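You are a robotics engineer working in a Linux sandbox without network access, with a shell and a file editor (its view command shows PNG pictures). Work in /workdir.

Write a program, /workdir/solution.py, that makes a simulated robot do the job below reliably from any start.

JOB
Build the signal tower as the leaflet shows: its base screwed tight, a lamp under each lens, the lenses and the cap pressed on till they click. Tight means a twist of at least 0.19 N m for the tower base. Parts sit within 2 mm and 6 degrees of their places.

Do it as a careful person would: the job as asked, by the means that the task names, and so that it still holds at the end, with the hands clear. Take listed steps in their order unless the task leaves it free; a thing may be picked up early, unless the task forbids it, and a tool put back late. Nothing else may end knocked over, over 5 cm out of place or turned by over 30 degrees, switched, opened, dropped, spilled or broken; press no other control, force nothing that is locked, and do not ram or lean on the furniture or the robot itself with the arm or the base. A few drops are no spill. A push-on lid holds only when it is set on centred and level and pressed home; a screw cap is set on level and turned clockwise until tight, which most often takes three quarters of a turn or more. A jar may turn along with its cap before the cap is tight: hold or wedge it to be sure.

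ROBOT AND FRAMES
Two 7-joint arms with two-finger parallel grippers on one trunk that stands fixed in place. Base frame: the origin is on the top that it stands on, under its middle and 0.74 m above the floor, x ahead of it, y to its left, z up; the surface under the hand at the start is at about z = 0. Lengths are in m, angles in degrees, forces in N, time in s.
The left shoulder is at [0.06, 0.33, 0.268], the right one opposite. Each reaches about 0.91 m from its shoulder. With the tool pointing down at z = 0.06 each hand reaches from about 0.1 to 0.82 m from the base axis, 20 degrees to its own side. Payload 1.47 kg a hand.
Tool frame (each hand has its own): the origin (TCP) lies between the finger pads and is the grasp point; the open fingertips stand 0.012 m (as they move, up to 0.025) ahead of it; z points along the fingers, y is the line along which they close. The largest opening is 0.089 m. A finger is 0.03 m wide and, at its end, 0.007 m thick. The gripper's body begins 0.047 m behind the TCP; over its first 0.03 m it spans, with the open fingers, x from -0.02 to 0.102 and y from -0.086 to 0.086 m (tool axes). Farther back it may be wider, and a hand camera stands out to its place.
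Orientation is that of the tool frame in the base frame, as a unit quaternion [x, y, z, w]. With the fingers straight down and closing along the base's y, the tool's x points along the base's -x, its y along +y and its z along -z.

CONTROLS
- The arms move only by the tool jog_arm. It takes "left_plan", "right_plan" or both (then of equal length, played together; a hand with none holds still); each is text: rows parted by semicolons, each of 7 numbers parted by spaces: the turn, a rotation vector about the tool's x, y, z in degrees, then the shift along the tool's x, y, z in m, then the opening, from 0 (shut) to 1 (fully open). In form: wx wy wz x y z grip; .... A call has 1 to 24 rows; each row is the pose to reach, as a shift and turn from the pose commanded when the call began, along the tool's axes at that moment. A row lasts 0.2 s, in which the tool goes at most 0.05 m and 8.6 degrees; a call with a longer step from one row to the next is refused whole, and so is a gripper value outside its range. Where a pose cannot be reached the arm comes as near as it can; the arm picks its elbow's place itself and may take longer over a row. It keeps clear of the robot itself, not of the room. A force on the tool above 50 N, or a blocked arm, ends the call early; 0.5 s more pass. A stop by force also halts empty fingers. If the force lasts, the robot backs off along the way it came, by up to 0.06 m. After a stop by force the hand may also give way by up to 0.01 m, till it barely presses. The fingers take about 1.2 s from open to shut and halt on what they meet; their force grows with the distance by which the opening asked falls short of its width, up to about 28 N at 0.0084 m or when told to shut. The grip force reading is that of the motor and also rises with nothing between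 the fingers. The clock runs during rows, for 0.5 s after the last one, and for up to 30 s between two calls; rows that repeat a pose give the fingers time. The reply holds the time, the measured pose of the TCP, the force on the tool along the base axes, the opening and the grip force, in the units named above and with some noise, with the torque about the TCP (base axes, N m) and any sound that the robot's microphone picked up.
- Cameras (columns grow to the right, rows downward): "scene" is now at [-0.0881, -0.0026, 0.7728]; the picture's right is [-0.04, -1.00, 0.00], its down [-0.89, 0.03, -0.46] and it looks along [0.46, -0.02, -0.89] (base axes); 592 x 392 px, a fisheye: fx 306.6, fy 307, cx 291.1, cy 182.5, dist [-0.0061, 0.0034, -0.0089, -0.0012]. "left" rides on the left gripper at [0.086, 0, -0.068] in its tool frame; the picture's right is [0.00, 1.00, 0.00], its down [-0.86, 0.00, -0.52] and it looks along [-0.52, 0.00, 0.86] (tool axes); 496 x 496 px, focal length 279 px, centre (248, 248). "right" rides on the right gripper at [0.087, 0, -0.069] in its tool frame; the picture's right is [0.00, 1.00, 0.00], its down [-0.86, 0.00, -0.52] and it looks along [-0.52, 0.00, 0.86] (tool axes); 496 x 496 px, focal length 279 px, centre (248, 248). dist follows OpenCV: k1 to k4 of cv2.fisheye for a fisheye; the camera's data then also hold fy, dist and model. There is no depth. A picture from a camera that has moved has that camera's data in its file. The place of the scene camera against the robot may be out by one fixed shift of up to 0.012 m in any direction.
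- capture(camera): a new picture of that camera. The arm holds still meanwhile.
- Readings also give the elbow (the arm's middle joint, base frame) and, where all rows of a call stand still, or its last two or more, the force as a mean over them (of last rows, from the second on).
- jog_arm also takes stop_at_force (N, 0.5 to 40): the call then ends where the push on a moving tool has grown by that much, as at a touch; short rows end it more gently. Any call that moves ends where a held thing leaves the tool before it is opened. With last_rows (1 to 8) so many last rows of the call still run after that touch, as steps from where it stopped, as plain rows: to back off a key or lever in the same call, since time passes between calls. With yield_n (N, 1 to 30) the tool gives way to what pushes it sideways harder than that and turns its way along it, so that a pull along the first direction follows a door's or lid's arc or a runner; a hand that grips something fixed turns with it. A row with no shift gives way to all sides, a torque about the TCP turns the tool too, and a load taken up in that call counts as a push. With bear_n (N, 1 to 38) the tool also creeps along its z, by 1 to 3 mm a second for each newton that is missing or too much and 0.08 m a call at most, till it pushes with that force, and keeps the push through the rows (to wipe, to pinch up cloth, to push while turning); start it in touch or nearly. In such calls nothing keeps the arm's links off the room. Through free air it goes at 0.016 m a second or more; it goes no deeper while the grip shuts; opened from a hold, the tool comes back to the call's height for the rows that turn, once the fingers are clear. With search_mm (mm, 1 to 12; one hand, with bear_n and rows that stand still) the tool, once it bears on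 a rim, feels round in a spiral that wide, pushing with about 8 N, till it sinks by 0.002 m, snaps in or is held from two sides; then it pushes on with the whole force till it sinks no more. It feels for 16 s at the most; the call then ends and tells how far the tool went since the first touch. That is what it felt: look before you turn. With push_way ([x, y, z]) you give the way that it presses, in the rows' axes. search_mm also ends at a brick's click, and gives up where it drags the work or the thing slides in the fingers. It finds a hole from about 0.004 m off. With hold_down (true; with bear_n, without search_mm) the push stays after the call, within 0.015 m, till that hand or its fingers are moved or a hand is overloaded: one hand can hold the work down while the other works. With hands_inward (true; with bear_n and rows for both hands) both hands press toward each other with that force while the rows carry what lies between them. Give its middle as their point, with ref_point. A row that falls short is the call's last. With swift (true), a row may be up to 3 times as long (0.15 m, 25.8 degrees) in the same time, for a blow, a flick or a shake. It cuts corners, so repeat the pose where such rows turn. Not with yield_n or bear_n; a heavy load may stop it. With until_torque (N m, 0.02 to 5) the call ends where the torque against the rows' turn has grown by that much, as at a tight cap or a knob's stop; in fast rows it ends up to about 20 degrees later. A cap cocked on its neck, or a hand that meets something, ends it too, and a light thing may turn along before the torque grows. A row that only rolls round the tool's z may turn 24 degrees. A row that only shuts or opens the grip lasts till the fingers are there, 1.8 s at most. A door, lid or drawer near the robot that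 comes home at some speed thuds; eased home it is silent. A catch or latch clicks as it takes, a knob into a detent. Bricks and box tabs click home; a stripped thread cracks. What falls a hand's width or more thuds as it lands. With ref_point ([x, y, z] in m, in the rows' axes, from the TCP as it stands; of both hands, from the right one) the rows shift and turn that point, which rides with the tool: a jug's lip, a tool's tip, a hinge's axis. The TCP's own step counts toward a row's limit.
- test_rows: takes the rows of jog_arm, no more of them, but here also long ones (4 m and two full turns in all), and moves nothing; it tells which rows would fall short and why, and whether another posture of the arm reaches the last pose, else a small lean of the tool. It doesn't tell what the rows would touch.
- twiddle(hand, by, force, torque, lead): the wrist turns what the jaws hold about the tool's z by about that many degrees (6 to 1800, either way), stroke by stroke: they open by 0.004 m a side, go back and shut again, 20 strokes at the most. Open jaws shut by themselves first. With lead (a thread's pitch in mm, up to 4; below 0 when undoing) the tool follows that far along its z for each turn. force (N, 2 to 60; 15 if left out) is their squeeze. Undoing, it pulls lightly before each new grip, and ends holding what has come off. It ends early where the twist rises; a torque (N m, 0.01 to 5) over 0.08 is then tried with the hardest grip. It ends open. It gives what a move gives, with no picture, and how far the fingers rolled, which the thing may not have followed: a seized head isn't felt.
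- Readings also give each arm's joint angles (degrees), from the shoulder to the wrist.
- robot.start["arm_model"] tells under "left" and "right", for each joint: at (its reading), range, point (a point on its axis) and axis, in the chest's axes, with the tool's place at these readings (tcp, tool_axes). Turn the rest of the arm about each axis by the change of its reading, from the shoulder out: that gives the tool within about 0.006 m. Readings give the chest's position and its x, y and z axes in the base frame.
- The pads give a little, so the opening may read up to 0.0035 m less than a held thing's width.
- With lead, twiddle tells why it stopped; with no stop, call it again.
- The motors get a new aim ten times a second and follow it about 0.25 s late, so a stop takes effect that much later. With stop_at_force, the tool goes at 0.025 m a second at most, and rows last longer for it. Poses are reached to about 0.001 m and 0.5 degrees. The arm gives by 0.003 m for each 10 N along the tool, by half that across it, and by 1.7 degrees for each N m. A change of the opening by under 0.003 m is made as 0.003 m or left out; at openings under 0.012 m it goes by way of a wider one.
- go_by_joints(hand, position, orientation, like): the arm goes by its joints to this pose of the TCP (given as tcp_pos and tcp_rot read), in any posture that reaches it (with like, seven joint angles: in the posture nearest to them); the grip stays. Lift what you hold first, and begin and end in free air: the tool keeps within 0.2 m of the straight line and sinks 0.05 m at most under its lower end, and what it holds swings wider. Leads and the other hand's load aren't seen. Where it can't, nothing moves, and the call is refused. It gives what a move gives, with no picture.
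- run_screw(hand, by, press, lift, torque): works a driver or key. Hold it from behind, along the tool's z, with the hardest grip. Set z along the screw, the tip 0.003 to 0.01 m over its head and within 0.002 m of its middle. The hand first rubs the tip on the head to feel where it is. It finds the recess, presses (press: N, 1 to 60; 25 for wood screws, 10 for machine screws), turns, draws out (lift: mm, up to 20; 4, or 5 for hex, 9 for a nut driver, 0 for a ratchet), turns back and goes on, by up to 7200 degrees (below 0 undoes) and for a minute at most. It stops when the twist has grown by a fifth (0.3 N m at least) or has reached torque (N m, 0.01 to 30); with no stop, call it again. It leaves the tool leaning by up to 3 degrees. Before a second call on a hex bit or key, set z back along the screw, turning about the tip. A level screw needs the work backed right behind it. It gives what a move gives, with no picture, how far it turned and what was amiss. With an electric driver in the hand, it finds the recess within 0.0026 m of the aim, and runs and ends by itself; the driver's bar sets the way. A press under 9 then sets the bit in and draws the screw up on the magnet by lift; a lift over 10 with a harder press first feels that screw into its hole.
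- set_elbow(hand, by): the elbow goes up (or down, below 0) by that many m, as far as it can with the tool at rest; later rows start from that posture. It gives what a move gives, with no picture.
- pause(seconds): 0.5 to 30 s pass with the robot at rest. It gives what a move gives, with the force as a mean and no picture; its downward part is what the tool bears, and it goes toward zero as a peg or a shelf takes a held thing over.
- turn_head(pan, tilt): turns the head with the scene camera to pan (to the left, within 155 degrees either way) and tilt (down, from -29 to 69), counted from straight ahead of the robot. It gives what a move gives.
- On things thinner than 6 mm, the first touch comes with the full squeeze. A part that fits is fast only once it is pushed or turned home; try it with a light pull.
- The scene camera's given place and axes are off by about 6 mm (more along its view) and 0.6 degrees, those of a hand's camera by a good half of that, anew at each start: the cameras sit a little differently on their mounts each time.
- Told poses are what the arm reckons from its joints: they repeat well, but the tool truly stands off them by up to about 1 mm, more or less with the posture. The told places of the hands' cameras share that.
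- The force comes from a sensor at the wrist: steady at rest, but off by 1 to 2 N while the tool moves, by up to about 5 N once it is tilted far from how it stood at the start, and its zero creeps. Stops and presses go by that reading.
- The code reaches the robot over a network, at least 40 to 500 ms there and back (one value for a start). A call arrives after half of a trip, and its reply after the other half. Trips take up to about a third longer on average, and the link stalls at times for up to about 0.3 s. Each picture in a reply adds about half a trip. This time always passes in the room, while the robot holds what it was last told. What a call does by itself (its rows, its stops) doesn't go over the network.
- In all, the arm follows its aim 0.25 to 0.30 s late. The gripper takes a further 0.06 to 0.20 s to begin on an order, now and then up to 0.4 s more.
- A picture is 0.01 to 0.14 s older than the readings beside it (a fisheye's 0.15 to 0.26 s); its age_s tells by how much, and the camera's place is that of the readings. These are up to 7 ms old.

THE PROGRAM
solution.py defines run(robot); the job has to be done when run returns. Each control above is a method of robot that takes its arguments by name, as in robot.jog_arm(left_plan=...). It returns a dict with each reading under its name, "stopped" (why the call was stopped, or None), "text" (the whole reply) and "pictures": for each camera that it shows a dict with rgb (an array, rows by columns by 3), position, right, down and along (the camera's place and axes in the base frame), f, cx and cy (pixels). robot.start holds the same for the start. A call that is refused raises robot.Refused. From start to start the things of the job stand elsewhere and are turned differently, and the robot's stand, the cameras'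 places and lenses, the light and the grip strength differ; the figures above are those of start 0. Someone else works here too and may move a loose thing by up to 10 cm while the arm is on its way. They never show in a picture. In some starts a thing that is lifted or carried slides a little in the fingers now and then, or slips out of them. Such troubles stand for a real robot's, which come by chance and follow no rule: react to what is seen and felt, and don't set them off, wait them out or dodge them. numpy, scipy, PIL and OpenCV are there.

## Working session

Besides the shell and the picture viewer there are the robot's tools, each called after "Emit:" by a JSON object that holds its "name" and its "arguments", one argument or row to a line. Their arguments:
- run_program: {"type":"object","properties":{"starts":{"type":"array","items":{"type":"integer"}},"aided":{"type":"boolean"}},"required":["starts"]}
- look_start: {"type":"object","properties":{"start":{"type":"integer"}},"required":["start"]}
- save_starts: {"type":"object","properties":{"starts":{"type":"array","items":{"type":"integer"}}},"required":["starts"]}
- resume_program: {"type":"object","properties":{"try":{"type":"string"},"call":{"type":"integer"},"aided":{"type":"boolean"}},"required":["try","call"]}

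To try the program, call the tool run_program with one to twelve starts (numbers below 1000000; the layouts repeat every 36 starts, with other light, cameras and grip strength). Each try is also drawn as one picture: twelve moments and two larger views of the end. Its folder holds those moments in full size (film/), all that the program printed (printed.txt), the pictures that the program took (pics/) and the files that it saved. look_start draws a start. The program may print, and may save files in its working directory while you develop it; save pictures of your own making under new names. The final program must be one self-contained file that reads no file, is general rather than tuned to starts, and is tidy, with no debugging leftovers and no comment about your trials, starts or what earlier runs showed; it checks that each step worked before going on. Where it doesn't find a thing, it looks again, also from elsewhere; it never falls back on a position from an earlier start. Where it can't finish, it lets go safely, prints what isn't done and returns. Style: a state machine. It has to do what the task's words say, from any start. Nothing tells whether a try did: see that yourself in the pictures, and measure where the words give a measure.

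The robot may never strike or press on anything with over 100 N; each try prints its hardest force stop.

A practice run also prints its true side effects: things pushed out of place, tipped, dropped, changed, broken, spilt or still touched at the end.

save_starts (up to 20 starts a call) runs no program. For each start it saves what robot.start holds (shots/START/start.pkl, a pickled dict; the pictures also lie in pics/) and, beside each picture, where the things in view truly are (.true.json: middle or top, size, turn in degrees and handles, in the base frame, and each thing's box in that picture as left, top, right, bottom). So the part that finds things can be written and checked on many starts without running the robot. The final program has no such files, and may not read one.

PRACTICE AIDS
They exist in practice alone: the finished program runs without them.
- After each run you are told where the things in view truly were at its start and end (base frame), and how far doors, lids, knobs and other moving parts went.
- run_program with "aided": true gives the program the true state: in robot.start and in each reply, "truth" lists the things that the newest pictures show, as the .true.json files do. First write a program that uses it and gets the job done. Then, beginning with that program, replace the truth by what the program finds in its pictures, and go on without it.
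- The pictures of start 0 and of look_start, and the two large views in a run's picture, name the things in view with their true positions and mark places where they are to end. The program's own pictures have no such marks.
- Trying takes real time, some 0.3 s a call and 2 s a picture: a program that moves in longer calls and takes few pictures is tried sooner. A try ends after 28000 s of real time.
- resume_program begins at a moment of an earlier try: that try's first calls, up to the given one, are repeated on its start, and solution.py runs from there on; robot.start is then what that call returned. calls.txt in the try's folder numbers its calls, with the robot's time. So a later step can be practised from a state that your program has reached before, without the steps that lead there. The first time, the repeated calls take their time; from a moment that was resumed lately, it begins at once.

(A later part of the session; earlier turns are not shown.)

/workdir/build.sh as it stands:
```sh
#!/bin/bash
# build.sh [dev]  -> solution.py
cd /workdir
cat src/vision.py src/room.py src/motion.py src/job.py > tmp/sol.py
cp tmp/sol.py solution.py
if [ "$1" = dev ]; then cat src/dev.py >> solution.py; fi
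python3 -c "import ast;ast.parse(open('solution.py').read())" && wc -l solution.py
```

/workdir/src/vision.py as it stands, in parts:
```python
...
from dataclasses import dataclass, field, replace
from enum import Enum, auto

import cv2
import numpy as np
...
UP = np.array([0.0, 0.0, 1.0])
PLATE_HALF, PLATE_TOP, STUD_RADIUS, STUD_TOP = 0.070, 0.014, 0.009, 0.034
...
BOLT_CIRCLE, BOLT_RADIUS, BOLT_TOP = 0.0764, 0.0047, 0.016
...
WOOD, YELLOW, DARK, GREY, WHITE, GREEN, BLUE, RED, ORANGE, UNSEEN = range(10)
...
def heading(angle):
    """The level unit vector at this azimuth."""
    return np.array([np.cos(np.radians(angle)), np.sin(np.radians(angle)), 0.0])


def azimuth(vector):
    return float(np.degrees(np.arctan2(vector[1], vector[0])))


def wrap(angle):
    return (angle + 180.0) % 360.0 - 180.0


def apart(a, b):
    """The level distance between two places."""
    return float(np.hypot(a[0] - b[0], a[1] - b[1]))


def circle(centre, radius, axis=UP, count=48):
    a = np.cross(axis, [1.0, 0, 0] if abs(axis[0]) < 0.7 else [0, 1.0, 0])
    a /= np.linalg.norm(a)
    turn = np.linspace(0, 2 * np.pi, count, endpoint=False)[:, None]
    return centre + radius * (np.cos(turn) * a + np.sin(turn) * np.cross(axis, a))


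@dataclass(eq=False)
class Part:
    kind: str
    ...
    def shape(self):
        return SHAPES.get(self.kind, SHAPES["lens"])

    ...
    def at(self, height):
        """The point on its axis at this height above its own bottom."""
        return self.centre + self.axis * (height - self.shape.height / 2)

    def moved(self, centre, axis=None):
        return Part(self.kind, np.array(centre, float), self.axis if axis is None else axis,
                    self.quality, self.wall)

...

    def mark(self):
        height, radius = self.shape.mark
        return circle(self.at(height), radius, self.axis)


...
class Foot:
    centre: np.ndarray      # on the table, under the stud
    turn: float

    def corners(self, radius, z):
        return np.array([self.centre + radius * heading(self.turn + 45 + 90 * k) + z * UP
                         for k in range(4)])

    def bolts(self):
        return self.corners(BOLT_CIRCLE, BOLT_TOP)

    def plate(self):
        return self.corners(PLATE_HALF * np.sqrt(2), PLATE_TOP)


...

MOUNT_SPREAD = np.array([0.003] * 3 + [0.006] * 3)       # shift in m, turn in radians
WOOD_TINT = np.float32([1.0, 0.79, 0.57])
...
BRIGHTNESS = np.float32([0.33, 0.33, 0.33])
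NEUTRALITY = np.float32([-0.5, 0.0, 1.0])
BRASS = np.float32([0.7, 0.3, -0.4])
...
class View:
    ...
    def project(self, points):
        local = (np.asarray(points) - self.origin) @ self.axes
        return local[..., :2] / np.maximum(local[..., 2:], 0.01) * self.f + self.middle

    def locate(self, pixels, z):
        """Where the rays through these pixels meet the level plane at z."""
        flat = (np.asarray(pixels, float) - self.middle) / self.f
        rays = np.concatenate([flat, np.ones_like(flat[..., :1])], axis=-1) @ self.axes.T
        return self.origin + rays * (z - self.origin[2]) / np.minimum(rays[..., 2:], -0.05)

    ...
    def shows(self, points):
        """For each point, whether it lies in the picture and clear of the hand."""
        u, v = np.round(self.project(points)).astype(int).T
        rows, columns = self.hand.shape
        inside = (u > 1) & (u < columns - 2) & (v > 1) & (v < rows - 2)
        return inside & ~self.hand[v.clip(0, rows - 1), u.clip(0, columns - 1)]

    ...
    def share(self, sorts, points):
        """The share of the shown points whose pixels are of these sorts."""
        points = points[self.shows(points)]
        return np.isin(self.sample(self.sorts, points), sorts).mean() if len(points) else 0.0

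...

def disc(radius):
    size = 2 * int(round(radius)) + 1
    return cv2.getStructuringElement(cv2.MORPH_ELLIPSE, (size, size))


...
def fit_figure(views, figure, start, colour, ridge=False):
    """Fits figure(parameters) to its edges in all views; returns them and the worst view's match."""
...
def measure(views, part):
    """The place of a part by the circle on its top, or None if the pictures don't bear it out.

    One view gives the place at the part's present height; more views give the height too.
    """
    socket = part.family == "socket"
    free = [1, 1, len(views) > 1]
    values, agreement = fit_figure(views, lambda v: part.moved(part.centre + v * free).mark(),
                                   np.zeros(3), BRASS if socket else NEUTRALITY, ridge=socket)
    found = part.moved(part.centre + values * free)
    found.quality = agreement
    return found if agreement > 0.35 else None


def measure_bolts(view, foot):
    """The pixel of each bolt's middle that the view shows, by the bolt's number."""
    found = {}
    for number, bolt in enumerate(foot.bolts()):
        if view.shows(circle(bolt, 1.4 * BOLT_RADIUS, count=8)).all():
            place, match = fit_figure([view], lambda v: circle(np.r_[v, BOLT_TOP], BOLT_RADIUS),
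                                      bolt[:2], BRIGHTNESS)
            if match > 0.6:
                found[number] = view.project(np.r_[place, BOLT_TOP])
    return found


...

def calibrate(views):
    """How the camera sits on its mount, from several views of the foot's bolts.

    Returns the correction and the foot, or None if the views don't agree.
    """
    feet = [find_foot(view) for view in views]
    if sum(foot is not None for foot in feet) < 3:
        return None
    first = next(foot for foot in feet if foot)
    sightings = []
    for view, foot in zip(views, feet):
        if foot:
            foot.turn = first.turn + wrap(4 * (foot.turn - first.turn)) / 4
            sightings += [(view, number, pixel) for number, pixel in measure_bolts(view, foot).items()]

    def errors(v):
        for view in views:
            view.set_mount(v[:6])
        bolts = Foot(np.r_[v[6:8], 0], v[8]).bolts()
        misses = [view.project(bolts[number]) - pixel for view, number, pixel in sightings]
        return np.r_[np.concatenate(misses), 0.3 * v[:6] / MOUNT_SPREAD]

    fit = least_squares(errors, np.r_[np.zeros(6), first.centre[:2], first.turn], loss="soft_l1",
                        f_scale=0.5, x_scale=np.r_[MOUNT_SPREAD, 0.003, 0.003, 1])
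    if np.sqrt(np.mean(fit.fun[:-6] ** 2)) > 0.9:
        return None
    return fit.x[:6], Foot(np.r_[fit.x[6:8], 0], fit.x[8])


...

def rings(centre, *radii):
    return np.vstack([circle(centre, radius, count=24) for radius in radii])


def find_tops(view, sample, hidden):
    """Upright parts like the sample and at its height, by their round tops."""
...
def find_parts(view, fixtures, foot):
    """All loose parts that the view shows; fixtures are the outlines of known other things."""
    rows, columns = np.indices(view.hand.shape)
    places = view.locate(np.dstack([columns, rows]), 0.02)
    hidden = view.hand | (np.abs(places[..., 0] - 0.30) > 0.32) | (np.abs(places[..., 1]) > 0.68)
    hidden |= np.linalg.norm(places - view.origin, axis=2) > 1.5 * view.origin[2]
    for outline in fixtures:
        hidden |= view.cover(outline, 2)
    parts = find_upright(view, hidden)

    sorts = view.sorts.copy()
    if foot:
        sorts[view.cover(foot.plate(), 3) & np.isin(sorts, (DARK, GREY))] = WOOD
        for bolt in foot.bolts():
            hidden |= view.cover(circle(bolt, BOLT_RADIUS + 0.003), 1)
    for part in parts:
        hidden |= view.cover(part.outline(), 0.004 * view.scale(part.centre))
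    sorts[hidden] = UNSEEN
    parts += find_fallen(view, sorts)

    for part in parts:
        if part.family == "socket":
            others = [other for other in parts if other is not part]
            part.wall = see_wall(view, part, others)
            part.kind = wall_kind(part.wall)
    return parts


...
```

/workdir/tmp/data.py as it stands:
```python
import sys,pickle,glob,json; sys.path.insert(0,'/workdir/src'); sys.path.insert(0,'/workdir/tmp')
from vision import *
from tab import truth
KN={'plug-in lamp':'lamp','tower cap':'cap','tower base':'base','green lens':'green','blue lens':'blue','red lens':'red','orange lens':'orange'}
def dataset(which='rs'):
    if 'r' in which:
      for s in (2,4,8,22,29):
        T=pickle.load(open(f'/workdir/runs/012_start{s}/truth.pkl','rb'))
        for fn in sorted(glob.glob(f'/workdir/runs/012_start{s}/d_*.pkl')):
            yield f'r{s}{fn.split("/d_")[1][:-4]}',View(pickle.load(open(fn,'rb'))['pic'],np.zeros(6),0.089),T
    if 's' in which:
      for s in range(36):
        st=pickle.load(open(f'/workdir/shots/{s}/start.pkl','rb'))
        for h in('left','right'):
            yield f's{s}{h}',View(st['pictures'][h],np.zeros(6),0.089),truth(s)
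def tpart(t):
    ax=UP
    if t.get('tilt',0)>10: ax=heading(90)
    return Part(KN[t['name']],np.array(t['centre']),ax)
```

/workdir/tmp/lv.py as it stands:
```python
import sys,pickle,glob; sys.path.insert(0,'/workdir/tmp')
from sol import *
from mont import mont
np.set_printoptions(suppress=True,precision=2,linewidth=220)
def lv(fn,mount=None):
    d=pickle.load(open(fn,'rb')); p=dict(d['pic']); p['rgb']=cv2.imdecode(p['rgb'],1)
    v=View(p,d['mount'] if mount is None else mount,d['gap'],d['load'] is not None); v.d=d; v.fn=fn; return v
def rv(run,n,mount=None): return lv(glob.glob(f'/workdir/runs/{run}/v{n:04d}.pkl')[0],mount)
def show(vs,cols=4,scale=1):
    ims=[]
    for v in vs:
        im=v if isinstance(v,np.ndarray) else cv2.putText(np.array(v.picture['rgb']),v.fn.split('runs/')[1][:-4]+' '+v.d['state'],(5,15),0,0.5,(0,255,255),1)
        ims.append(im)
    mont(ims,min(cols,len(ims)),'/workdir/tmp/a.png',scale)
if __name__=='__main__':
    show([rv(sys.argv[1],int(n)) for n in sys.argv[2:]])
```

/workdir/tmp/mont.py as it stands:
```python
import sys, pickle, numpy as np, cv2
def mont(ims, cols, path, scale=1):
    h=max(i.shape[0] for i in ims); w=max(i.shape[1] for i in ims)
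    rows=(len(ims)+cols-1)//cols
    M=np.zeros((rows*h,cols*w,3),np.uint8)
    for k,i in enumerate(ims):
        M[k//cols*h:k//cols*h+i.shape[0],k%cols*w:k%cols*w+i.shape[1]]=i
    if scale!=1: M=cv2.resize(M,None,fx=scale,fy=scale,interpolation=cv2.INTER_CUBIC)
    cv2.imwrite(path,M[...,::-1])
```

View /workdir/tmp/a.png

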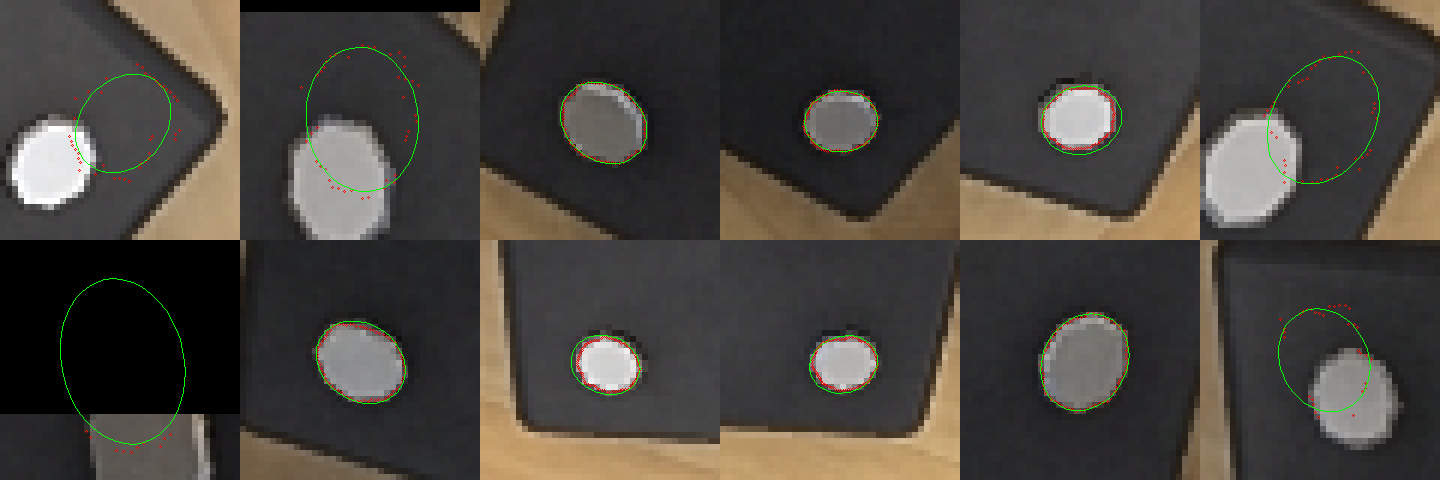

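```bash
cd /workdir && python3 - <<'E'
s=open('src/vision.py').read()
a=s.index('def measure_bolts');b=s.index('def calibrate(')
s=s[:a]+'''def find_bolts(view):
    """The places of the small bright discs on a dark ground."""
    grey = cv2.GaussianBlur(view.rgb @ BRIGHTNESS, (0, 0), 0.8)
    size = BOLT_RADIUS * view.f / (view.origin[2] - BOLT_TOP)
    ground = cv2.morphologyEx(grey, cv2.MORPH_OPEN, disc(1.7 * size + 1))
    spots = (grey > 1.4 * ground + 6) & np.isin(view.sorts, (DARK, GREY, WHITE, WOOD)) & ~view.hand
    _, _, boxes, middles = cv2.connectedComponentsWithStats(spots.astype(np.uint8))
    bolts = []
    for box, middle in zip(boxes[1:], middles[1:]):
        place = view.locate(middle, BOLT_TOP)
        expected = cv2.contourArea(view.project(circle(place, BOLT_RADIUS)).astype(np.float32))
        if (0.4 * expected < box[4] < 2.2 * expected + 20 and view.shows(rings(place, 1.3 * BOLT_RADIUS)).all()
                and view.share((DARK, GREY), rings(place, 2.1 * BOLT_RADIUS)) > 0.7):
            values, agreement = fit_figure([view], lambda v: circle(np.r_[v[:2], BOLT_TOP], v[2]),
                                           np.r_[place[:2], BOLT_RADIUS], BRIGHTNESS)
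            if agreement > 0.6:
                bolts.append(np.r_[values[:2], BOLT_TOP])
    return bolts


def find_foot(view):
    """The foot, by the bolts in the corners of its dark plate; None if it isn't seen."""
    bolts = find_bolts(view)
    best, best_score = None, 0.0
    for a, b in permutations(bolts, 2):
        side = apart(a, b)
        if abs(side / (BOLT_CIRCLE * np.sqrt(2)) - 1) > 0.09:
            continue
        turn = azimuth(b - a)
        foot = Foot((a + b) / 2 * [1, 1, 0] + side / 2 * heading(turn + 90), turn)
        foot.seen = {number: view.project(bolt) for bolt in bolts
                     for number, corner in enumerate(foot.corners(side / np.sqrt(2), BOLT_TOP))
                     if apart(bolt, corner) < 0.005}
        darkness = view.share((DARK, GREY), rings(foot.centre + PLATE_TOP * UP, 0.045, 0.062))
        printed = view.share((WHITE,), rings(foot.centre, 1.5 * PLATE_HALF)) > 0.5
        score = len(foot.seen) + darkness
        if darkness > (0.5 if len(foot.seen) > 2 else 0.7) and score > best_score and not printed:
            best, best_score = foot, score
    if not best:
        return None

    def errors(v):
        corners = view.project(Foot(np.r_[v[:2], 0], v[2]).bolts())
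        return np.concatenate([corners[number] - pixel for number, pixel in best.seen.items()])

    v = least_squares(errors, np.r_[best.centre[:2], best.turn], x_scale=[0.001, 0.001, 1]).x
    return Foot(np.r_[v[:2], 0], v[2], best.seen)


'''+s[b:]
s=s.replace('''    turn: float

    def corners''','''    turn: float
    seen: dict = None       # the pixels of the bolts by which it was found

    def corners''')
s=s.replace('''            foot.turn = first.turn + wrap(4 * (foot.turn - first.turn)) / 4
            sightings += [(view, number, pixel) for number, pixel in measure_bolts(view, foot).items()]
''','''            quarters = round((foot.turn - first.turn) / 90)
            sightings += [(view, (number + quarters) % 4, pixel) for number, pixel in foot.seen.items()]
''')
s=s.replace("from enum import Enum, auto\n","from enum import Enum, auto\nfrom itertools import permutations\n")
r='''def rings(centre, *radii):
    return np.vstack([circle(centre, radius, count=24) for radius in radii])


'''
s=s.replace(r,'').replace("@dataclass(eq=False)\nclass Part",r+"@dataclass(eq=False)\nclass Part")
s=s.replace('''    def mark(self):
        height, radius = self.shape.mark
        return circle(self.at(height), radius, self.axis)''','''    def mark(self, wider=0.0):
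        height, radius = self.shape.mark
        return circle(self.at(height), radius + wider, self.axis)''')
s=s.replace('''lambda v: part.moved(part.centre + v * free).mark(),
                                   np.zeros(3), BRASS if socket else NEUTRALITY, ridge=socket)
    found = part.moved(part.centre + values * free)''','''lambda v: part.moved(part.centre + v[:3] * free).mark(v[3]),
                                   np.zeros(4), BRASS if socket else NEUTRALITY, ridge=socket)
    found = part.moved(part.centre + values[:3] * free)''')
s=s.replace("return found if agreement > 0.35 else None","return found if agreement > 0.35 and abs(values[3]) < 0.002 else None")
open('src/vision.py','w').write(s)
E
./build.sh dev; cd tmp; cat > t.py <<'E'
from lv import *
import data
for ns in ((23,25,27,29),(32,34,36,38),(40,42,44,46),(48,50,52,54)):
    vs=[rv('013_start0',n,np.zeros(6)) for n in ns]
    print([len(getattr(find_foot(v),'seen',[])) for v in vs]); m,f=calibrate(vs); print(m[:3]*1000,np.degrees(m[3:]),f.centre*1000)
for tag,v,T in data.dataset():
    f=find_foot(v); ft=[t for t in T if 'foot' in t['name']]
    if not ft: continue
    g=Foot(np.array(ft[0]['centre'])*[1,1,0],ft[0]['yaw'])
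    n=sum(v.shows(rings(b,.012)).all() for b in g.bolts())
    if (f is None and n>=2) or (f and (apart(f.centre,g.centre)>.012 or len(f.seen)<n)): print(tag,n,f and (len(f.seen),apart(f.centre,g.centre)))
E
python3 t.py
```

```text
1502 solution.py
[4, 3, 3, 4]
[ 1.   -2.9   1.94] [-0.06 -0.2   0.05] [337.05 -43.5    0.  ]
[4, 4, 3, 4]
[ -0.03   0.42 -10.5 ] [ 0.07  0.14 -0.17] [336.24 -44.89   0.  ]
[4, 4, 3, 4]
[  0.15   0.64 -10.47] [ 0.14  0.11 -0.24] [336.18 -44.91   0.  ]
[4, 4, 3, 4]
[  0.7    0.45 -10.52] [ 0.06 -0.09 -0.23] [336.25 -44.79   0.  ]
s13right 0 (2, 0.5283721656724651)
```

```bash
cd /workdir && python3 - <<'E'
s=open('src/vision.py').read()
s=s.replace("MOUNT_SPREAD = np.array([0.003] * 3 + [0.006] * 3)       #","MOUNT_SPREAD = np.array([0.003, 0.003, 0.007, 0.006, 0.006, 0.006])     #")
s=s.replace('''        if (0.4 * expected < box[4] < 2.2 * expected + 20 and view.shows(rings(place, 1.3 * BOLT_RADIUS)).all()
''','''        if (0.4 * expected < box[4] < 2.2 * expected + 20 and on_table(place)
                and view.shows(rings(place, 1.3 * BOLT_RADIUS)).all()
''')
s=s.replace("hidden = view.hand | (np.abs(places[..., 0] - 0.30) > 0.32) | (np.abs(places[..., 1]) > 0.68)","hidden = view.hand | ~on_table(places)")
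s=s.replace('''def disc(radius):''','''def on_table(places):
    """Whether these places lie where the hands work."""
    return (np.abs(places[..., 0] - 0.29) < 0.31) & (np.abs(places[..., 1]) < 0.66)


def disc(radius):''')
open('src/vision.py','w').write(s)
E
./build.sh dev
```

```text
1508 solution.py
```

Emit:
{"name": "run_program", "arguments": {
  "starts": [0],
  "aided": true
}}

```text
start 0: the program ran to its end; ended at 407 s after 169 calls; force stops 0; side effects: none; picture: runs/015_start0/film.png
truly, at the start (base frame, m): weighted tower foot middle [0.337, -0.044, 0.017], turned -162.0 degrees; plug-in lamp middle [0.237, 0.108, 0.02], turned -90.0 degrees; plug-in lamp middle [0.279, 0.094, 0.02], turned -110.0 degrees; plug-in lamp middle [0.421, 0.224, 0.02], turned 151.0 degrees; plug-in lamp middle [0.293, 0.216, 0.02], turned 57.0 degrees; tower base middle [0.233, 0.191, 0.024], turned -155.0 degrees; green lens middle [0.414, -0.286, 0.022], turned 57.0 degrees; blue lens middle [0.25, -0.229, 0.026], turned 90.0 degrees; orange lens middle [0.321, -0.251, 0.026], turned 10.0 degrees; red lens middle [0.25, -0.311, 0.026], turned 90.0 degrees; tower cap middle [0.344, 0.105, 0.016], turned -103.0 degrees; signal tower leaflet middle [0.564, -0.045, 0.133], turned -90.0 degrees; box of wood screws middle [0.733, 0.076, 0.17], turned -91.0 degrees; lamp tray middle [0.321, 0.15, 0.007], turned -90.0 degrees; lens tray middle [0.291, -0.27, 0.006], turned -90.0 degrees; box of terminals middle [0.748, -0.219, 0.215], turned -90.0 degrees
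truly, at the end (base frame, m): weighted tower foot middle [0.337, -0.043, 0.017], turned -165.0 degrees; plug-in lamp middle [0.237, 0.108, 0.02], turned -90.0 degrees; plug-in lamp middle [0.336, -0.043, 0.066], turned -119.0 degrees; plug-in lamp middle [0.421, 0.224, 0.02], turned 151.0 degrees; plug-in lamp middle [0.293, 0.216, 0.02], turned 57.0 degrees; tower base middle [0.337, -0.043, 0.04], turned 140.0 degrees; green lens middle [0.337, -0.043, 0.076], turned 117.0 degrees; blue lens middle [0.25, -0.229, 0.026], turned 90.0 degrees; orange lens middle [0.321, -0.251, 0.026], turned 10.0 degrees; red lens middle [0.25, -0.311, 0.026], turned 90.0 degrees; tower cap middle [0.344, 0.105, 0.016], turned -103.0 degrees; orange work t-shirt middle [0.273, 0.469, 0.04], its own corners (two of the hem, then the upper outer ends) [[0.151, 0.472, 0.002], [0.282, 0.481, 0.002], [0.175, 0.356, 0.009], [0.187, 0.533, 0.001]], the middle of its top edge [0.388, 0.443, 0.005], 14% lying open; lens tray middle [0.291, -0.27, 0.006], turned -90.0 degrees; lamp tray middle [0.321, 0.15, 0.007], turned -90.0 degrees
#168 PRESS 2: the right arm fell short
Not done: green, lamp, blue, lamp, orange, lamp, red, cap (the right arm fell short).
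calls 169 time 407.0
```

```bash
cd /workdir && awk '/== CHOOSE base/{p=1} p' runs/015_start0/log.txt | cut -c1-330
```

```text
== CHOOSE base #38
== APPROACH base #38
 #39 t97 jog l r14  p[160.9 178.  136.9] y10 l0 F[ 0.1 -0.3  0. ] Tz0.00 g65.9 [56, -63, 1, 176, 1, 67, 66] 
 #40 look left foot[337, -44, 17]y-162
 #41 t100 jog l r8  p[233.2 191.1  79.6] y10 l0 F[-0.1 -0.1  0.3] Tz0.00 g65.9 [44, -38, -8, 176, -8, 42, 54] 
 #42 look left foot[337, -44, 17]y-162
   part base [232.5 190.1  21.6] [0. 0. 1.] -> GRIP
== GRIP base #42
 #43 t102 jog l r3  p[233.3 190.1  79.7] y10 l0 F[-0.1  0.   0. ] Tz0.00 g65.9  
 #44 t106 jog l r12 {'stop_at_force': 5} p[232.3 189.9  38.3] y10 l-0 F[-0.3 -0.3 -0.1] Tz0.00 g65.9 [44, -26, -8, 179, -8, 27, 54] 
 #45 t107 jog l r3  p[232.4 189.9  38.3] y10 l0 F[-0.3 -0.5 -0.1] Tz0.00 g65.9  
 #46 t109 jog l r3  p[232.  189.8  39.5] y10 l-0 F[ 0.  -0.2  0.1] Tz0.00 g65.9  
 #47 t110 jog l r3  p[232.8 190.7  38.3] y10 l-0 F[-0.2 -0.3  0.2] Tz0.00 g65.9  
 #48 t112 jog l r1  p[232.8 190.7  38.5] y10 l-0 F[-0.3 -0.1  0.1] Tz0.01 g49.3  
 #49 t114 jog l r3  p[232.7 190.4  58.7] y10 l0 F[ 0.1 -0.1 -0.9] Tz0.00 g49.3  
== CARRY base #49
 #50 t118 jog l r12  p[294.1 -19.7 125. ] y-30 l-0 F[-0.4 -0.3 -0.7] Tz-0.01 g49.3 [62, -1, -6, 136, 0, 44, 27] 
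 #51 look left foot[337, -44, 17]y-162 HELD true-believed [ 0.5  0.3 -0.9] tilt 3
 #52 t121 jog l r11  p[310.1   1.5 305.3] y-60 l-8 F[-0.6 -0.1 -0.7] Tz0.00 g49.3 [64, -20, -11, 126, -3, 66, -5] 
 #53 look left foot[337, -44, 17]y-162 HELD true-believed [ 0.1 -0.  -1.5] tilt 10
 #54 t126 jog l r11  p[310.6  -1.  123.8] y-60 l-0 F[-0.2 -0.2 -0.6] Tz0.00 g49.3 [63, -2, -10, 137, 0, 44, -7] 
 #55 look left foot[337, -44, 17]y-162 HELD true-believed [ 0.7 -0.3 -1.1] tilt 2
   axis [336.1 -44.6   0. ]
== SEAT base #55
 #56 t128 jog l r4  p[335.9 -45.8 123.6] y-60 l0 F[-0.2 -0.4 -0.8] Tz0.01 g49.3  
 #57 t130 jog l r4  p[336.7 -45.1  75.2] y-60 l0 F[ 0.  -0.1 -0.3] Tz0.00 g49.3  
 #58 t131 jog l r3  p[336.7 -45.2  75.1] y-60 l0 F[-0.1 -0.3 -0.2] Tz0.00 g49.3  
 #59 t133 jog l r3  p[335.6 -44.7  74.6] y-60 l-0 F[-0.2 -0.4 -0.5] Tz0.00 g49.3  
 #60 t134 jog l r3  p[336.7 -45.   75. ] y-60 l-0 F[-0.1 -0.4 -0.5] Tz0.00 g49.3  
 #61 t136 jog l r6 {'stop_at_force': 4} p[336.5 -44.7  68.9] y-60 l-0 F[-0.4  0.4 -0.2] Tz0.00 g49.3  ["stopped in row 4 (left hand): the force on the tool changed by as much as was asked; the commanded pose now lies on the row's line, as far along as the tool got"]
 #62 t137 jog l r3  p[336.7 -45.   73.1] y-60 l0 F[ 0.  -0.4 -0.7] Tz-0.01 g49.3  
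 #63 t139 jog l r3  p[335.5 -43.7  74.9] y-60 l0 F[-0.1 -0.2 -0.8] Tz-0.01 g49.3  
 #64 t140 jog l r3  p[334.8 -42.8  74.7] y-60 l-0 F[-0.1 -0.6 -0.7] Tz0.00 g49.3  
 #65 t142 jog l r3  p[335.4 -43.9  75.2] y-60 l0 F[-0.1 -0.3 -0.6] Tz0.00 g49.3  
 #66 t143 jog l r3  p[335.5 -42.9  74.8] y-60 l0 F[-0.2 -0.3 -0.5] Tz0.00 g49.3  
 #67 t145 jog l r5 {'stop_at_force': 4} p[336.5 -43.6  63.4] y-60 l-0 F[ 1.1 -1.1 -1.9] Tz0.03 g49.3  ["stopped in row 5 (left hand): the force on the tool changed by as much as was asked; the commanded pose now lies on the row's line, as far along as the tool got"]
 #68 t147 jog l r1  p[336.5 -43.3  64.1] y-60 l-0 F[-0.3 -0.1 -0.3] Tz-0.01 g65.9  
 #69 t148 jog l r4  p[335.9 -43.1  99. ] y-60 l-0 F[-0.1 -0.2 -0.3] Tz-0.01 g65.9  
== SCREW base #69
 #70 t150 jog l r3  p[335.8 -45.1 104.7] y-60 l-0 F[-0.1 -0.4 -0.2] Tz0.00 g65.9  
 #71 t153 jog l r13 {'stop_at_force': 5} p[336.8 -44.1  60.1] y-60 l0 F[-0.1 -0.4  0.2] Tz0.00 g65.9 [64, 15, -10, 129, 5, 36, -11] 
 #72 t155 jog l r3  p[335.3 -45.   60.4] y-60 l0 F[-0.2 -0.2  0.2] Tz-0.01 g65.9  
 #73 t156 jog l r3  p[336.7 -44.7  60.2] y-60 l0 F[-0.3  0.  -0.2] Tz0.00 g65.9  
 #74 t158 jog l r3  p[335.8 -44.4  60.2] y-61 l-0 F[-0.2 -0.3 -0.1] Tz0.00 g65.9  
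 #75 t216 twi l r1 {'by': 720, 'force': 25, 'torque': 0.15, 'lead': 2.5} p[336.2 -42.8  56.3] y-61 l-0 F[-0.1 -0.3 -0.1] Tz-0.01 g73.3 [40, 15, 13, 130, -5, 36, -4] ['fingers rolled: 720.0', 'strokes: 6']
 #76 t217 jog l r3  p[336.4 -45.   55.9] y-61 l0 F[ 0.1 -0.3  0. ] Tz-0.01 g65.9  
 #77 t219 jog l r3  p[336.4 -44.8  56. ] y-61 l-0 F[-0.1 -0.3  0. ] Tz-0.02 g65.9  
 #78 t220 jog l r3  p[336.  -44.2  56.1] y-61 l0 F[ 0.1 -0.4  0. ] Tz-0.01 g65.9  
 #79 t250 twi l r1 {'by': 720, 'force': 25, 'torque': 0.15, 'lead': 2.5} p[336.3 -43.4  54.4] y-167 l-0 F[ 0.  -0.4  0.1] Tz0.00 g72.3 [16, 20, 37, 129, -20, 38, -100] ['fingers rolled: 318.0', 'strokes: 4', 'stopped: the twist at the wrist rose to the torque asked for']
 #80 t254 jog l r16  p[336.3 -44.6  51.8] y-61 l0 F[-0.1 -0.5  0.2] Tz-0.01 g66.4 [33, 17, 20, 129, -10, 35, 0] 
 #81 t256 jog l r3  p[336.1 -44.6  51.8] y-60 l-0 F[ 0.1 -0.5  0. ] Tz-0.01 g66.4  
 #82 t257 jog l r3  p[336.4 -44.7  52.9] y-61 l0 F[ 0.  -0.3 -0.1] Tz-0.01 g66.4  
 #83 t259 jog l r3  p[335.3 -44.5  51.9] y-60 l-0 F[-0.1 -0.4 -0.1] Tz-0.01 g66.4  
 #84 t261 jog l r1  p[336.9 -44.   52.3] y-60 l0 F[0.8 2.4 2.8] Tz-0.06 g49.9  
 #85 t263 jog l r20 {'bear_n': 12, 'until_torque': 0.3} p[336.9 -44.1  52.2] y-67 l0 F[0.1 0.4 0.8] Tz-0.30 g49.9 [32, 17, 21, 129, -11, 36, -6] ['stopped in row 3 (left hand): the torque grew by the amount asked; the commanded pose is now the measured one']
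 #86 t264 jog l r1  p[336.9 -44.1  52.2] y-66 l0 F[-0.1 -0.4  0.2] Tz-0.01 g65.9  
 #87 t266 jog l r4  p[336.9 -43.9  97. ] y-66 l0 F[-0.2 -0.1  0.2] Tz-0.02 g65.9  
== INSPECT base #87
 #88 t267 jog l r3  p[336.2 -44.7 115.6] y-67 l0 F[ 0.1 -0.4 -0.2] Tz-0.02 g75.2  
 #89 look left foot[337, -43, 17]y-165 base[337, -43, 40]
   off [0.2 0.3 0. ]
== CHOOSE lamp #89
== APPROACH lamp #89
 #90 t272 jog l r11  p[207.9 119.   97.9] y-20 l0 F[ 0.  -0.7  0. ] Tz-0.01 g33.9 [35, -33, 24, 168, 18, 44, 22] 
 #91 look left foot[337, -43, 17]y-165 base[337, -43, 40]
 #92 t276 jog l r7  p[279.6  92.1  72.3] y-20 l0 F[ 0.  -0.5  0.3] Tz-0.01 g33.9 [24, -12, 24, 158, 8, 33, 21] 
 #93 look left foot[337, -43, 17]y-165 base[337, -43, 40]
   part lamp [279.2  92.9  20. ] [0. 0. 1.] -> GRIP
== GRIP lamp #93
 #94 t278 jog l r3  p[279.5  93.6  72.5] y-20 l0 F[ 0.1 -0.7  0. ] Tz-0.01 g33.9  
 #95 t280 jog l r8 {'stop_at_force': 5} p[279.1  92.9  45.7] y-20 l-0 F[-0.3 -0.4  0.1] Tz-0.01 g33.9 [24, -6, 25, 159, 6, 26, 22] 
 #96 t282 jog l r1  p[279.2  92.9  45.8] y-20 l-0 F[-0.1 -0.5  0.3] Tz0.00 g17.9  
 #97 t284 jog l r3  p[279.2  93.   65.3] y-20 l0 F[-0.2 -0.5 -0.4] Tz-0.02 g17.9  
== CARRY lamp #97
 #98 t286 jog l r8  p[271.6  -7.7 122.5] y-30 l-0 F[ 0.1 -0.3 -0.3] Tz-0.01 g17.9 [28, -5, 30, 141, 3, 44, 26] 
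 #99 look left foot[337, -43, 17]y-165 HELD true-believed [ 0.  -0.8 -0.3] tilt 1 base[337, -43, 40]
   axis [336.2 -44.2   0. ]
== SEAT lamp #99
 #100 t289 jog l r5  p[336.9 -44.3 122.1] y-30 l0 F[-0.2 -0.6  0.1] Tz-0.01 g17.9  
 #101 t290 jog l r3  p[335.3 -44.4 106. ] y-30 l0 F[-0.2 -0.4  0. ] Tz-0.01 g17.9  
 #102 t292 jog l r3  p[336.4 -44.6 105.8] y-30 l0 F[-0.1 -0.5  0.2] Tz-0.01 g17.9  
 #103 t294 jog l r3  p[336.6 -43.6 105.8] y-30 l-0 F[-0.3 -0.7  0.1] Tz0.00 g17.9  
 #104 t295 jog l r3  p[336.3 -44.7 105.7] y-30 l0 F[-0.2 -0.4  0.2] Tz-0.01 g17.9  
 #105 t297 jog l r6 {'stop_at_force': 4} p[336.7 -44.2  99.6] y-30 l0 F[ 0.1  0.1 -0.3] Tz-0.01 g17.9  ["stopped in row 4 (left hand): the force on the tool changed by as much as was asked; the commanded pose now lies on the row's line, as far along as the tool got"]
 #106 t298 jog l r3  p[336.7 -44.4 104.3] y-30 l0 F[ 0.  -0.5 -0.1] Tz-0.02 g17.9  
 #107 t300 jog l r3  p[334.4 -44.1 105.2] y-30 l0 F[-0.2 -0.6 -0.1] Tz0.00 g17.9  
 #108 t301 jog l r3  p[335.5 -43.3 105.9] y-30 l-0 F[-0.1 -0.6  0. ] Tz0.00 g17.9  
 #109 t303 jog l r3  p[334.5 -43.1 105.9] y-30 l0 F[-0.3 -0.5 -0.1] Tz-0.01 g17.9  
 #110 t304 jog l r3  p[335.6 -44.3 105.9] y-30 l0 F[-0.3 -0.3 -0.1] Tz-0.01 g17.9  
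 #111 t306 jog l r7 {'stop_at_force': 4} p[336.1 -43.8 100.1] y-30 l-0 F[ 1.7 -0.9  0.9] Tz0.00 g17.9 [27, 11, 27, 128, -7, 42, 29] ["stopped in row 4 (left hand): the force on the tool changed by as much as was asked; the commanded pose now lies on the row's line, as far along as the tool got"]
 #112 t307 jog l r3  p[335.2 -43.6 103.4] y-30 l0 F[ 0.1 -0.2 -0.2] Tz-0.01 g17.9  
 #113 t309 jog l r3  p[337.1 -44.7 105.8] y-30 l-0 F[-0.3 -0.4 -0.3] Tz0.00 g17.9  
 #114 t310 jog l r3  p[337.9 -45.6 106.7] y-30 l0 F[-0.2 -0.4 -0.2] Tz-0.01 g17.9  
 #115 t312 jog l r3  p[337.  -44.7 105.5] y-30 l0 F[-0.2 -0.4 -0.2] Tz-0.01 g17.9  
 #116 t314 jog l r3  p[337.9 -44.9 105.2] y-30 l-0 F[-0.2  0.   0. ] Tz-0.01 g17.9  
 #117 t315 jog l r6 {'stop_at_force': 4} p[337.9 -44.9 101.1] y-30 l-0 F[-0.5 -0.1  0.7] Tz0.01 g17.9  ["stopped in row 3 (left hand): the force on the tool changed by as much as was asked; the commanded pose now lies on the row's line, as far along as the tool got"]
 #118 t316 jog l r3  p[337.7 -45.9 105.1] y-30 l-0 F[-0.1 -0.4  0. ] Tz0.00 g17.9  
 #119 t318 jog l r3  p[335.5 -44.5 106. ] y-30 l0 F[-0.5 -0.2 -0.1] Tz-0.01 g17.9  
 #120 t320 jog l r3  p[334.3 -44.4 105.9] y-30 l-0 F[-0.1 -0.7  0.2] Tz-0.01 g17.9  
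 #121 t321 jog l r3  p[335.5 -45.4 105.6] y-30 l-0 F[-0.1 -0.2  0. ] Tz-0.01 g17.9  
 #122 t323 jog l r3  p[335.5 -45.2 105.3] y-30 l0 F[ 0.1 -0.4  0.1] Tz0.00 g17.9  
 #123 t324 jog l r6 {'stop_at_force': 4} p[335.7 -45.1 101.3] y-30 l0 F[0.1 0.4 0.9] Tz0.00 g17.9  ["stopped in row 3 (left hand): the force on the tool changed by as much as was asked; the commanded pose now lies on the row's line, as far along as the tool got"]
 #124 t326 jog l r3  p[334.8 -45.1 105.2] y-30 l0 F[ 0.  -0.4 -0.2] Tz-0.01 g17.9  
 #125 t327 jog l r3  p[336.8 -43.3 106.2] y-30 l-0 F[-0.1 -0.2 -0.1] Tz-0.01 g17.9  
 #126 t328 jog l r3  p[335.7 -42.1 106. ] y-30 l-0 F[ 0.1 -0.5 -0.1] Tz-0.01 g17.9  
 #127 t330 jog l r3  p[336.8 -43.2 104.9] y-30 l0 F[-0.3 -0.6 -0.3] Tz0.00 g17.9  
 #128 t332 jog l r3  p[335.7 -43.1 106.2] y-30 l-0 F[ 0.1 -0.3  0. ] Tz-0.01 g17.9  
 #129 t334 jog l r7 {'stop_at_force': 4} p[336.4 -43.4  91.8] y-30 l-0 F[-0.1 -0.3  0.7] Tz-0.01 g17.9 [27, 12, 27, 128, -8, 41, 30] ["stopped in row 6 (left hand): the force on the tool changed by as much as was asked; the commanded pose now lies on the row's line, as far along as the tool got"]
 #130 t335 jog l r1  p[336.6 -42.7  91.8] y-30 l-0 F[ 0.1 -0.6  0. ] Tz-0.02 g33.6  
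 #131 t337 jog l r3  p[336.6 -42.2 118.6] y-30 l-0 F[-0.2 -0.3  0.1] Tz-0.01 g33.6  
== INSPECT lamp #131
 #132 t338 jog l r3  p[336.7 -45.5 137.5] y-30 l-0 F[-0.4 -0.4 -0.1] Tz-0.02 g74.4  
 #133 look left foot[337, -43, 17]y-165 lamp[336, -43, 66] base[337, -43, 40]
   off [0.  0.2 0. ]
== CHOOSE green #133
== APPROACH green #133
 #134 t345 jog l r20  p[298.1 400.  340.4] y0 l-0 F[-0.1 -0.4  0. ] Tz-0.02 g74.4 [2, -47, -12, 135, -8, 90, -5] 
 #135 t346 jog l r1  p[300.1 400.  340.6] y-0 l-0 F[-0.3 -0.5  0.3] Tz-0.01 g74.4  
 #136 t350 jog r r14  p[ 350.3 -252.7  106.4] y-30 l-0 F[-0.4 -0.1  0.3] Tz0.01 g65.9 [10, -22, 6, 160, 3, 41, 43] 
 #137 look right foot[337, -43, 17]y-165 lamp[336, -43, 66] base[337, -43, 40]
 #138 t353 jog r r7  p[ 415.  -285.3   75. ] y-30 l-0 F[-0.4 -0.1  0.4] Tz0.01 g65.9 [6, -5, 2, 151, 0, 34, 37] 
 #139 look right foot[337, -43, 17]y-165 lamp[336, -43, 66] base[337, -43, 40]
   part green [ 414.7 -285.5   21.8] [0. 0. 1.] -> GRIP
== GRIP green #139
 #140 t356 jog r r3  p[ 415.  -285.3   75.1] y-30 l-0 F[-0.3  0.   0.2] Tz0.01 g65.9  
 #141 t359 jog r r11 {'stop_at_force': 5} p[ 413.6 -285.    36.6] y-30 l0 F[-0.3  0.   0.4] Tz0.01 g65.9 [6, 2, 2, 152, 0, 26, 37] 
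 #142 t360 jog r r3  p[ 415.  -286.    37.4] y-30 l-0 F[-0.3  0.   0.1] Tz0.01 g65.9  
 #143 t362 jog r r3  p[ 415.1 -285.    36.3] y-30 l-0 F[-0.3  0.   0. ] Tz0.03 g65.9  
 #144 t363 jog r r3  p[ 414.  -285.9   37.3] y-30 l-0 F[-0.4  0.1  0.1] Tz0.01 g65.9  
 #145 t366 jog r r1  p[ 414.1 -286.    37.4] y-30 l-0 F[-0.3  0.   0.3] Tz0.01 g49.9  
 #146 t367 jog r r3  p[ 414.4 -285.9   57.1] y-30 l-0 F[-0.5  0.2 -0.2] Tz0.02 g49.9  
== CARRY green #146
 #147 t371 jog r r13  p[271.8 -82.  145.3] y30 l0 F[-0.3 -0.1  0. ] Tz0.01 g49.9 [33, -22, 17, 152, 9, 49, 12] 
 #148 look right foot[337, -43, 17]y-165 lamp[336, -43, 66] base[337, -43, 40] HELD true-believed [-0.   0.1 -0.3] tilt 0
   axis [336.9 -42.9   0. ]
== SEAT green #148
 #149 t374 jog r r5  p[336.7 -42.7 145.5] y30 l-0 F[-0.3 -0.1 -0.1] Tz0.02 g49.9  
 #150 t375 jog r r4  p[336.8 -43.2 101.5] y30 l0 F[-0.4  0.  -0.1] Tz0.01 g49.9  
 #151 t377 jog r r5 {'stop_at_force': 4} p[336.9 -43.   92.9] y30 l-0 F[-0.4  0.   1.3] Tz0.01 g49.9  ["stopped in row 4 (right hand): the force on the tool changed by as much as was asked; the commanded pose now lies on the row's line, as far along as the tool got"]
 #152 t378 jog r r1  p[336.9 -43.   92.8] y30 l-0 F[-0.2 -0.1  0.3] Tz0.02 g65.9  
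 #153 t380 jog r r4  p[336.3 -43.5 130.9] y30 l-0 F[-0.2  0.2  0.2] Tz0.01 g65.9  
== PRESS green #153
 #154 t382 jog r r3  p[337.1 -42.4 145.2] y30 l0 F[-0.1 -0.1  0.5] Tz0.01 g20.0  
 #155 t383 jog r r1  p[337.1 -42.5 145.2] y30 l0 F[-0.3  0.   0.4] Tz0.02 g20.0  
 #156 t384 jog r r3  p[337.2 -42.8 131.5] y30 l-0 F[-0.5  0.1  0.2] Tz0.01 g20.0  
 #157 t386 jog r r3  p[337.3 -42.8 131.6] y30 l-0 F[-0.5  0.   0.5] Tz0.01 g20.0  
 #158 t387 jog r r3  p[336.5 -42.5 131.5] y30 l0 F[-0.3 -0.2  0.3] Tz0.02 g20.0  
 #159 t389 jog r r5 {'stop_at_force': 4} p[337.  -43.3 124.9] y30 l0 F[-0.2  0.   1. ] Tz0.02 g20.0  ["stopped in row 4 (right hand): the force on the tool changed by as much as was asked; the commanded pose now lies on the row's line, as far along as the tool got"]
 #160 t390 jog r r3  p[337.  -43.5 124.8] y30 l-0 F[-0.7 -0.3  2.8] Tz0.03 g20.0  
 #161 t392 jog r r3  p[337.2 -43.3 124.7] y30 l-0 F[-2.3 -1.7  7.3] Tz0.03 g20.0  
 #162 t394 jog r r3  p[337.  -43.2 124.7] y30 l-0 F[-1.6 -2.4  8.9] Tz0.02 g20.0  
 #163 t395 jog r r3  p[336.9 -43.4 124.6] y30 l-0 F[-1.8 -1.7 10.4] Tz0.03 g20.0  
 #164 t396 jog r r3  p[337.1 -43.2 124.6] y30 l-0 F[-3.  -2.5 14.5] Tz0.02 g20.0  
 #165 t398 jog r r3  p[337.1 -42.8 124.5] y30 l0 F[-3.9 -2.1 16.4] Tz0.02 g20.3  
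 #166 t400 jog r r3  p[336.9 -42.9 124.4] y30 l-0 F[-3.4 -2.8 19.7] Tz0.02 g20.3  
 #167 t401 jog r r3  p[336.7 -43.6 123.4] y30 l-0 F[-3.5 -3.2 19.9] Tz0.03 g20.8  ['heard: snap']
 #168 t402 jog r r3  p[334.9 -44.4 138.4] y30 l0 F[-0.4 -0.1  0.4] Tz0.01 g20.0  
!! TROUBLE the right arm fell short
== RECOVER green #168
== FINISH green #168
 #169 t407 jog r r18  p[ 299.5 -400.6  339.1] y-0 l0 F[-0.3 -0.3  0.3] Tz0.02 g20.0 [6, -47, -14, 135, -10, 91, -4] 
```

```bash
cd /workdir/tmp && grep mounts ../runs/015_start0/log.txt; cat > t.py <<'E'
from lv import *
ims=[]
for n in (51,55,99,148):
    v=rv('015_start0',n); d=v.d; R=Rotation.from_quat(d['rot']).as_matrix(); k,c,a=d['load']
    p=Part(k,d['pos']+R@c,R@a); sock=p.family=='socket'
    val,q=fit_figure([v],lambda x:p.moved(p.centre+R@x).mark(),np.zeros(3),BRASS if sock else NEUTRALITY,sock)
    val2,q2=fit_figure([v],lambda x:p.moved(p.centre+R@[x[0],x[1],0]).mark(x[2]),np.zeros(3),BRASS if sock else NEUTRALITY,sock)
    print(n,k,'tool offset',val*1000,q,val2*1000,q2,len(find_bolts(v)))
    im=np.array(v.picture['rgb']); im=cv2.resize(im,None,fx=2,fy=2,interpolation=cv2.INTER_CUBIC)
    for P in (p.mark(),circle(p.at(0),p.shape.sections[0][2],p.axis)):
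        cv2.polylines(im,[np.round((v.project(P)+.25)*2*16).astype(np.int32)],True,(255,0,255),1,cv2.LINE_AA,4)
    ims.append(im[:860,250:750])
show(ims,4)
E
python3 t.py
```

```text
   mounts [array([ -0.2,   0.9, -10.3,   1.6,   1.1,  -0.8]), array([ 1.4, -2.8,  1.9, -0.2, -2.6, -1.9])]
51 base tool offset [-2.92  1.13  1.23] 1.0 [-1.36  1.12 -0.15] 1.0 2
55 base tool offset [-1.88  0.65  1.  ] 1.0 [-0.63  0.64 -0.12] 1.0 3
99 lamp tool offset [ 2.05  0.26 -1.05] 0.5972222222222222 [0.98 0.25 0.11] 0.5972222222222222 3
148 green tool offset [0.32 0.03 0.03] 1.0 [ 0.36  0.03 -0.  ] 1.0 3
```

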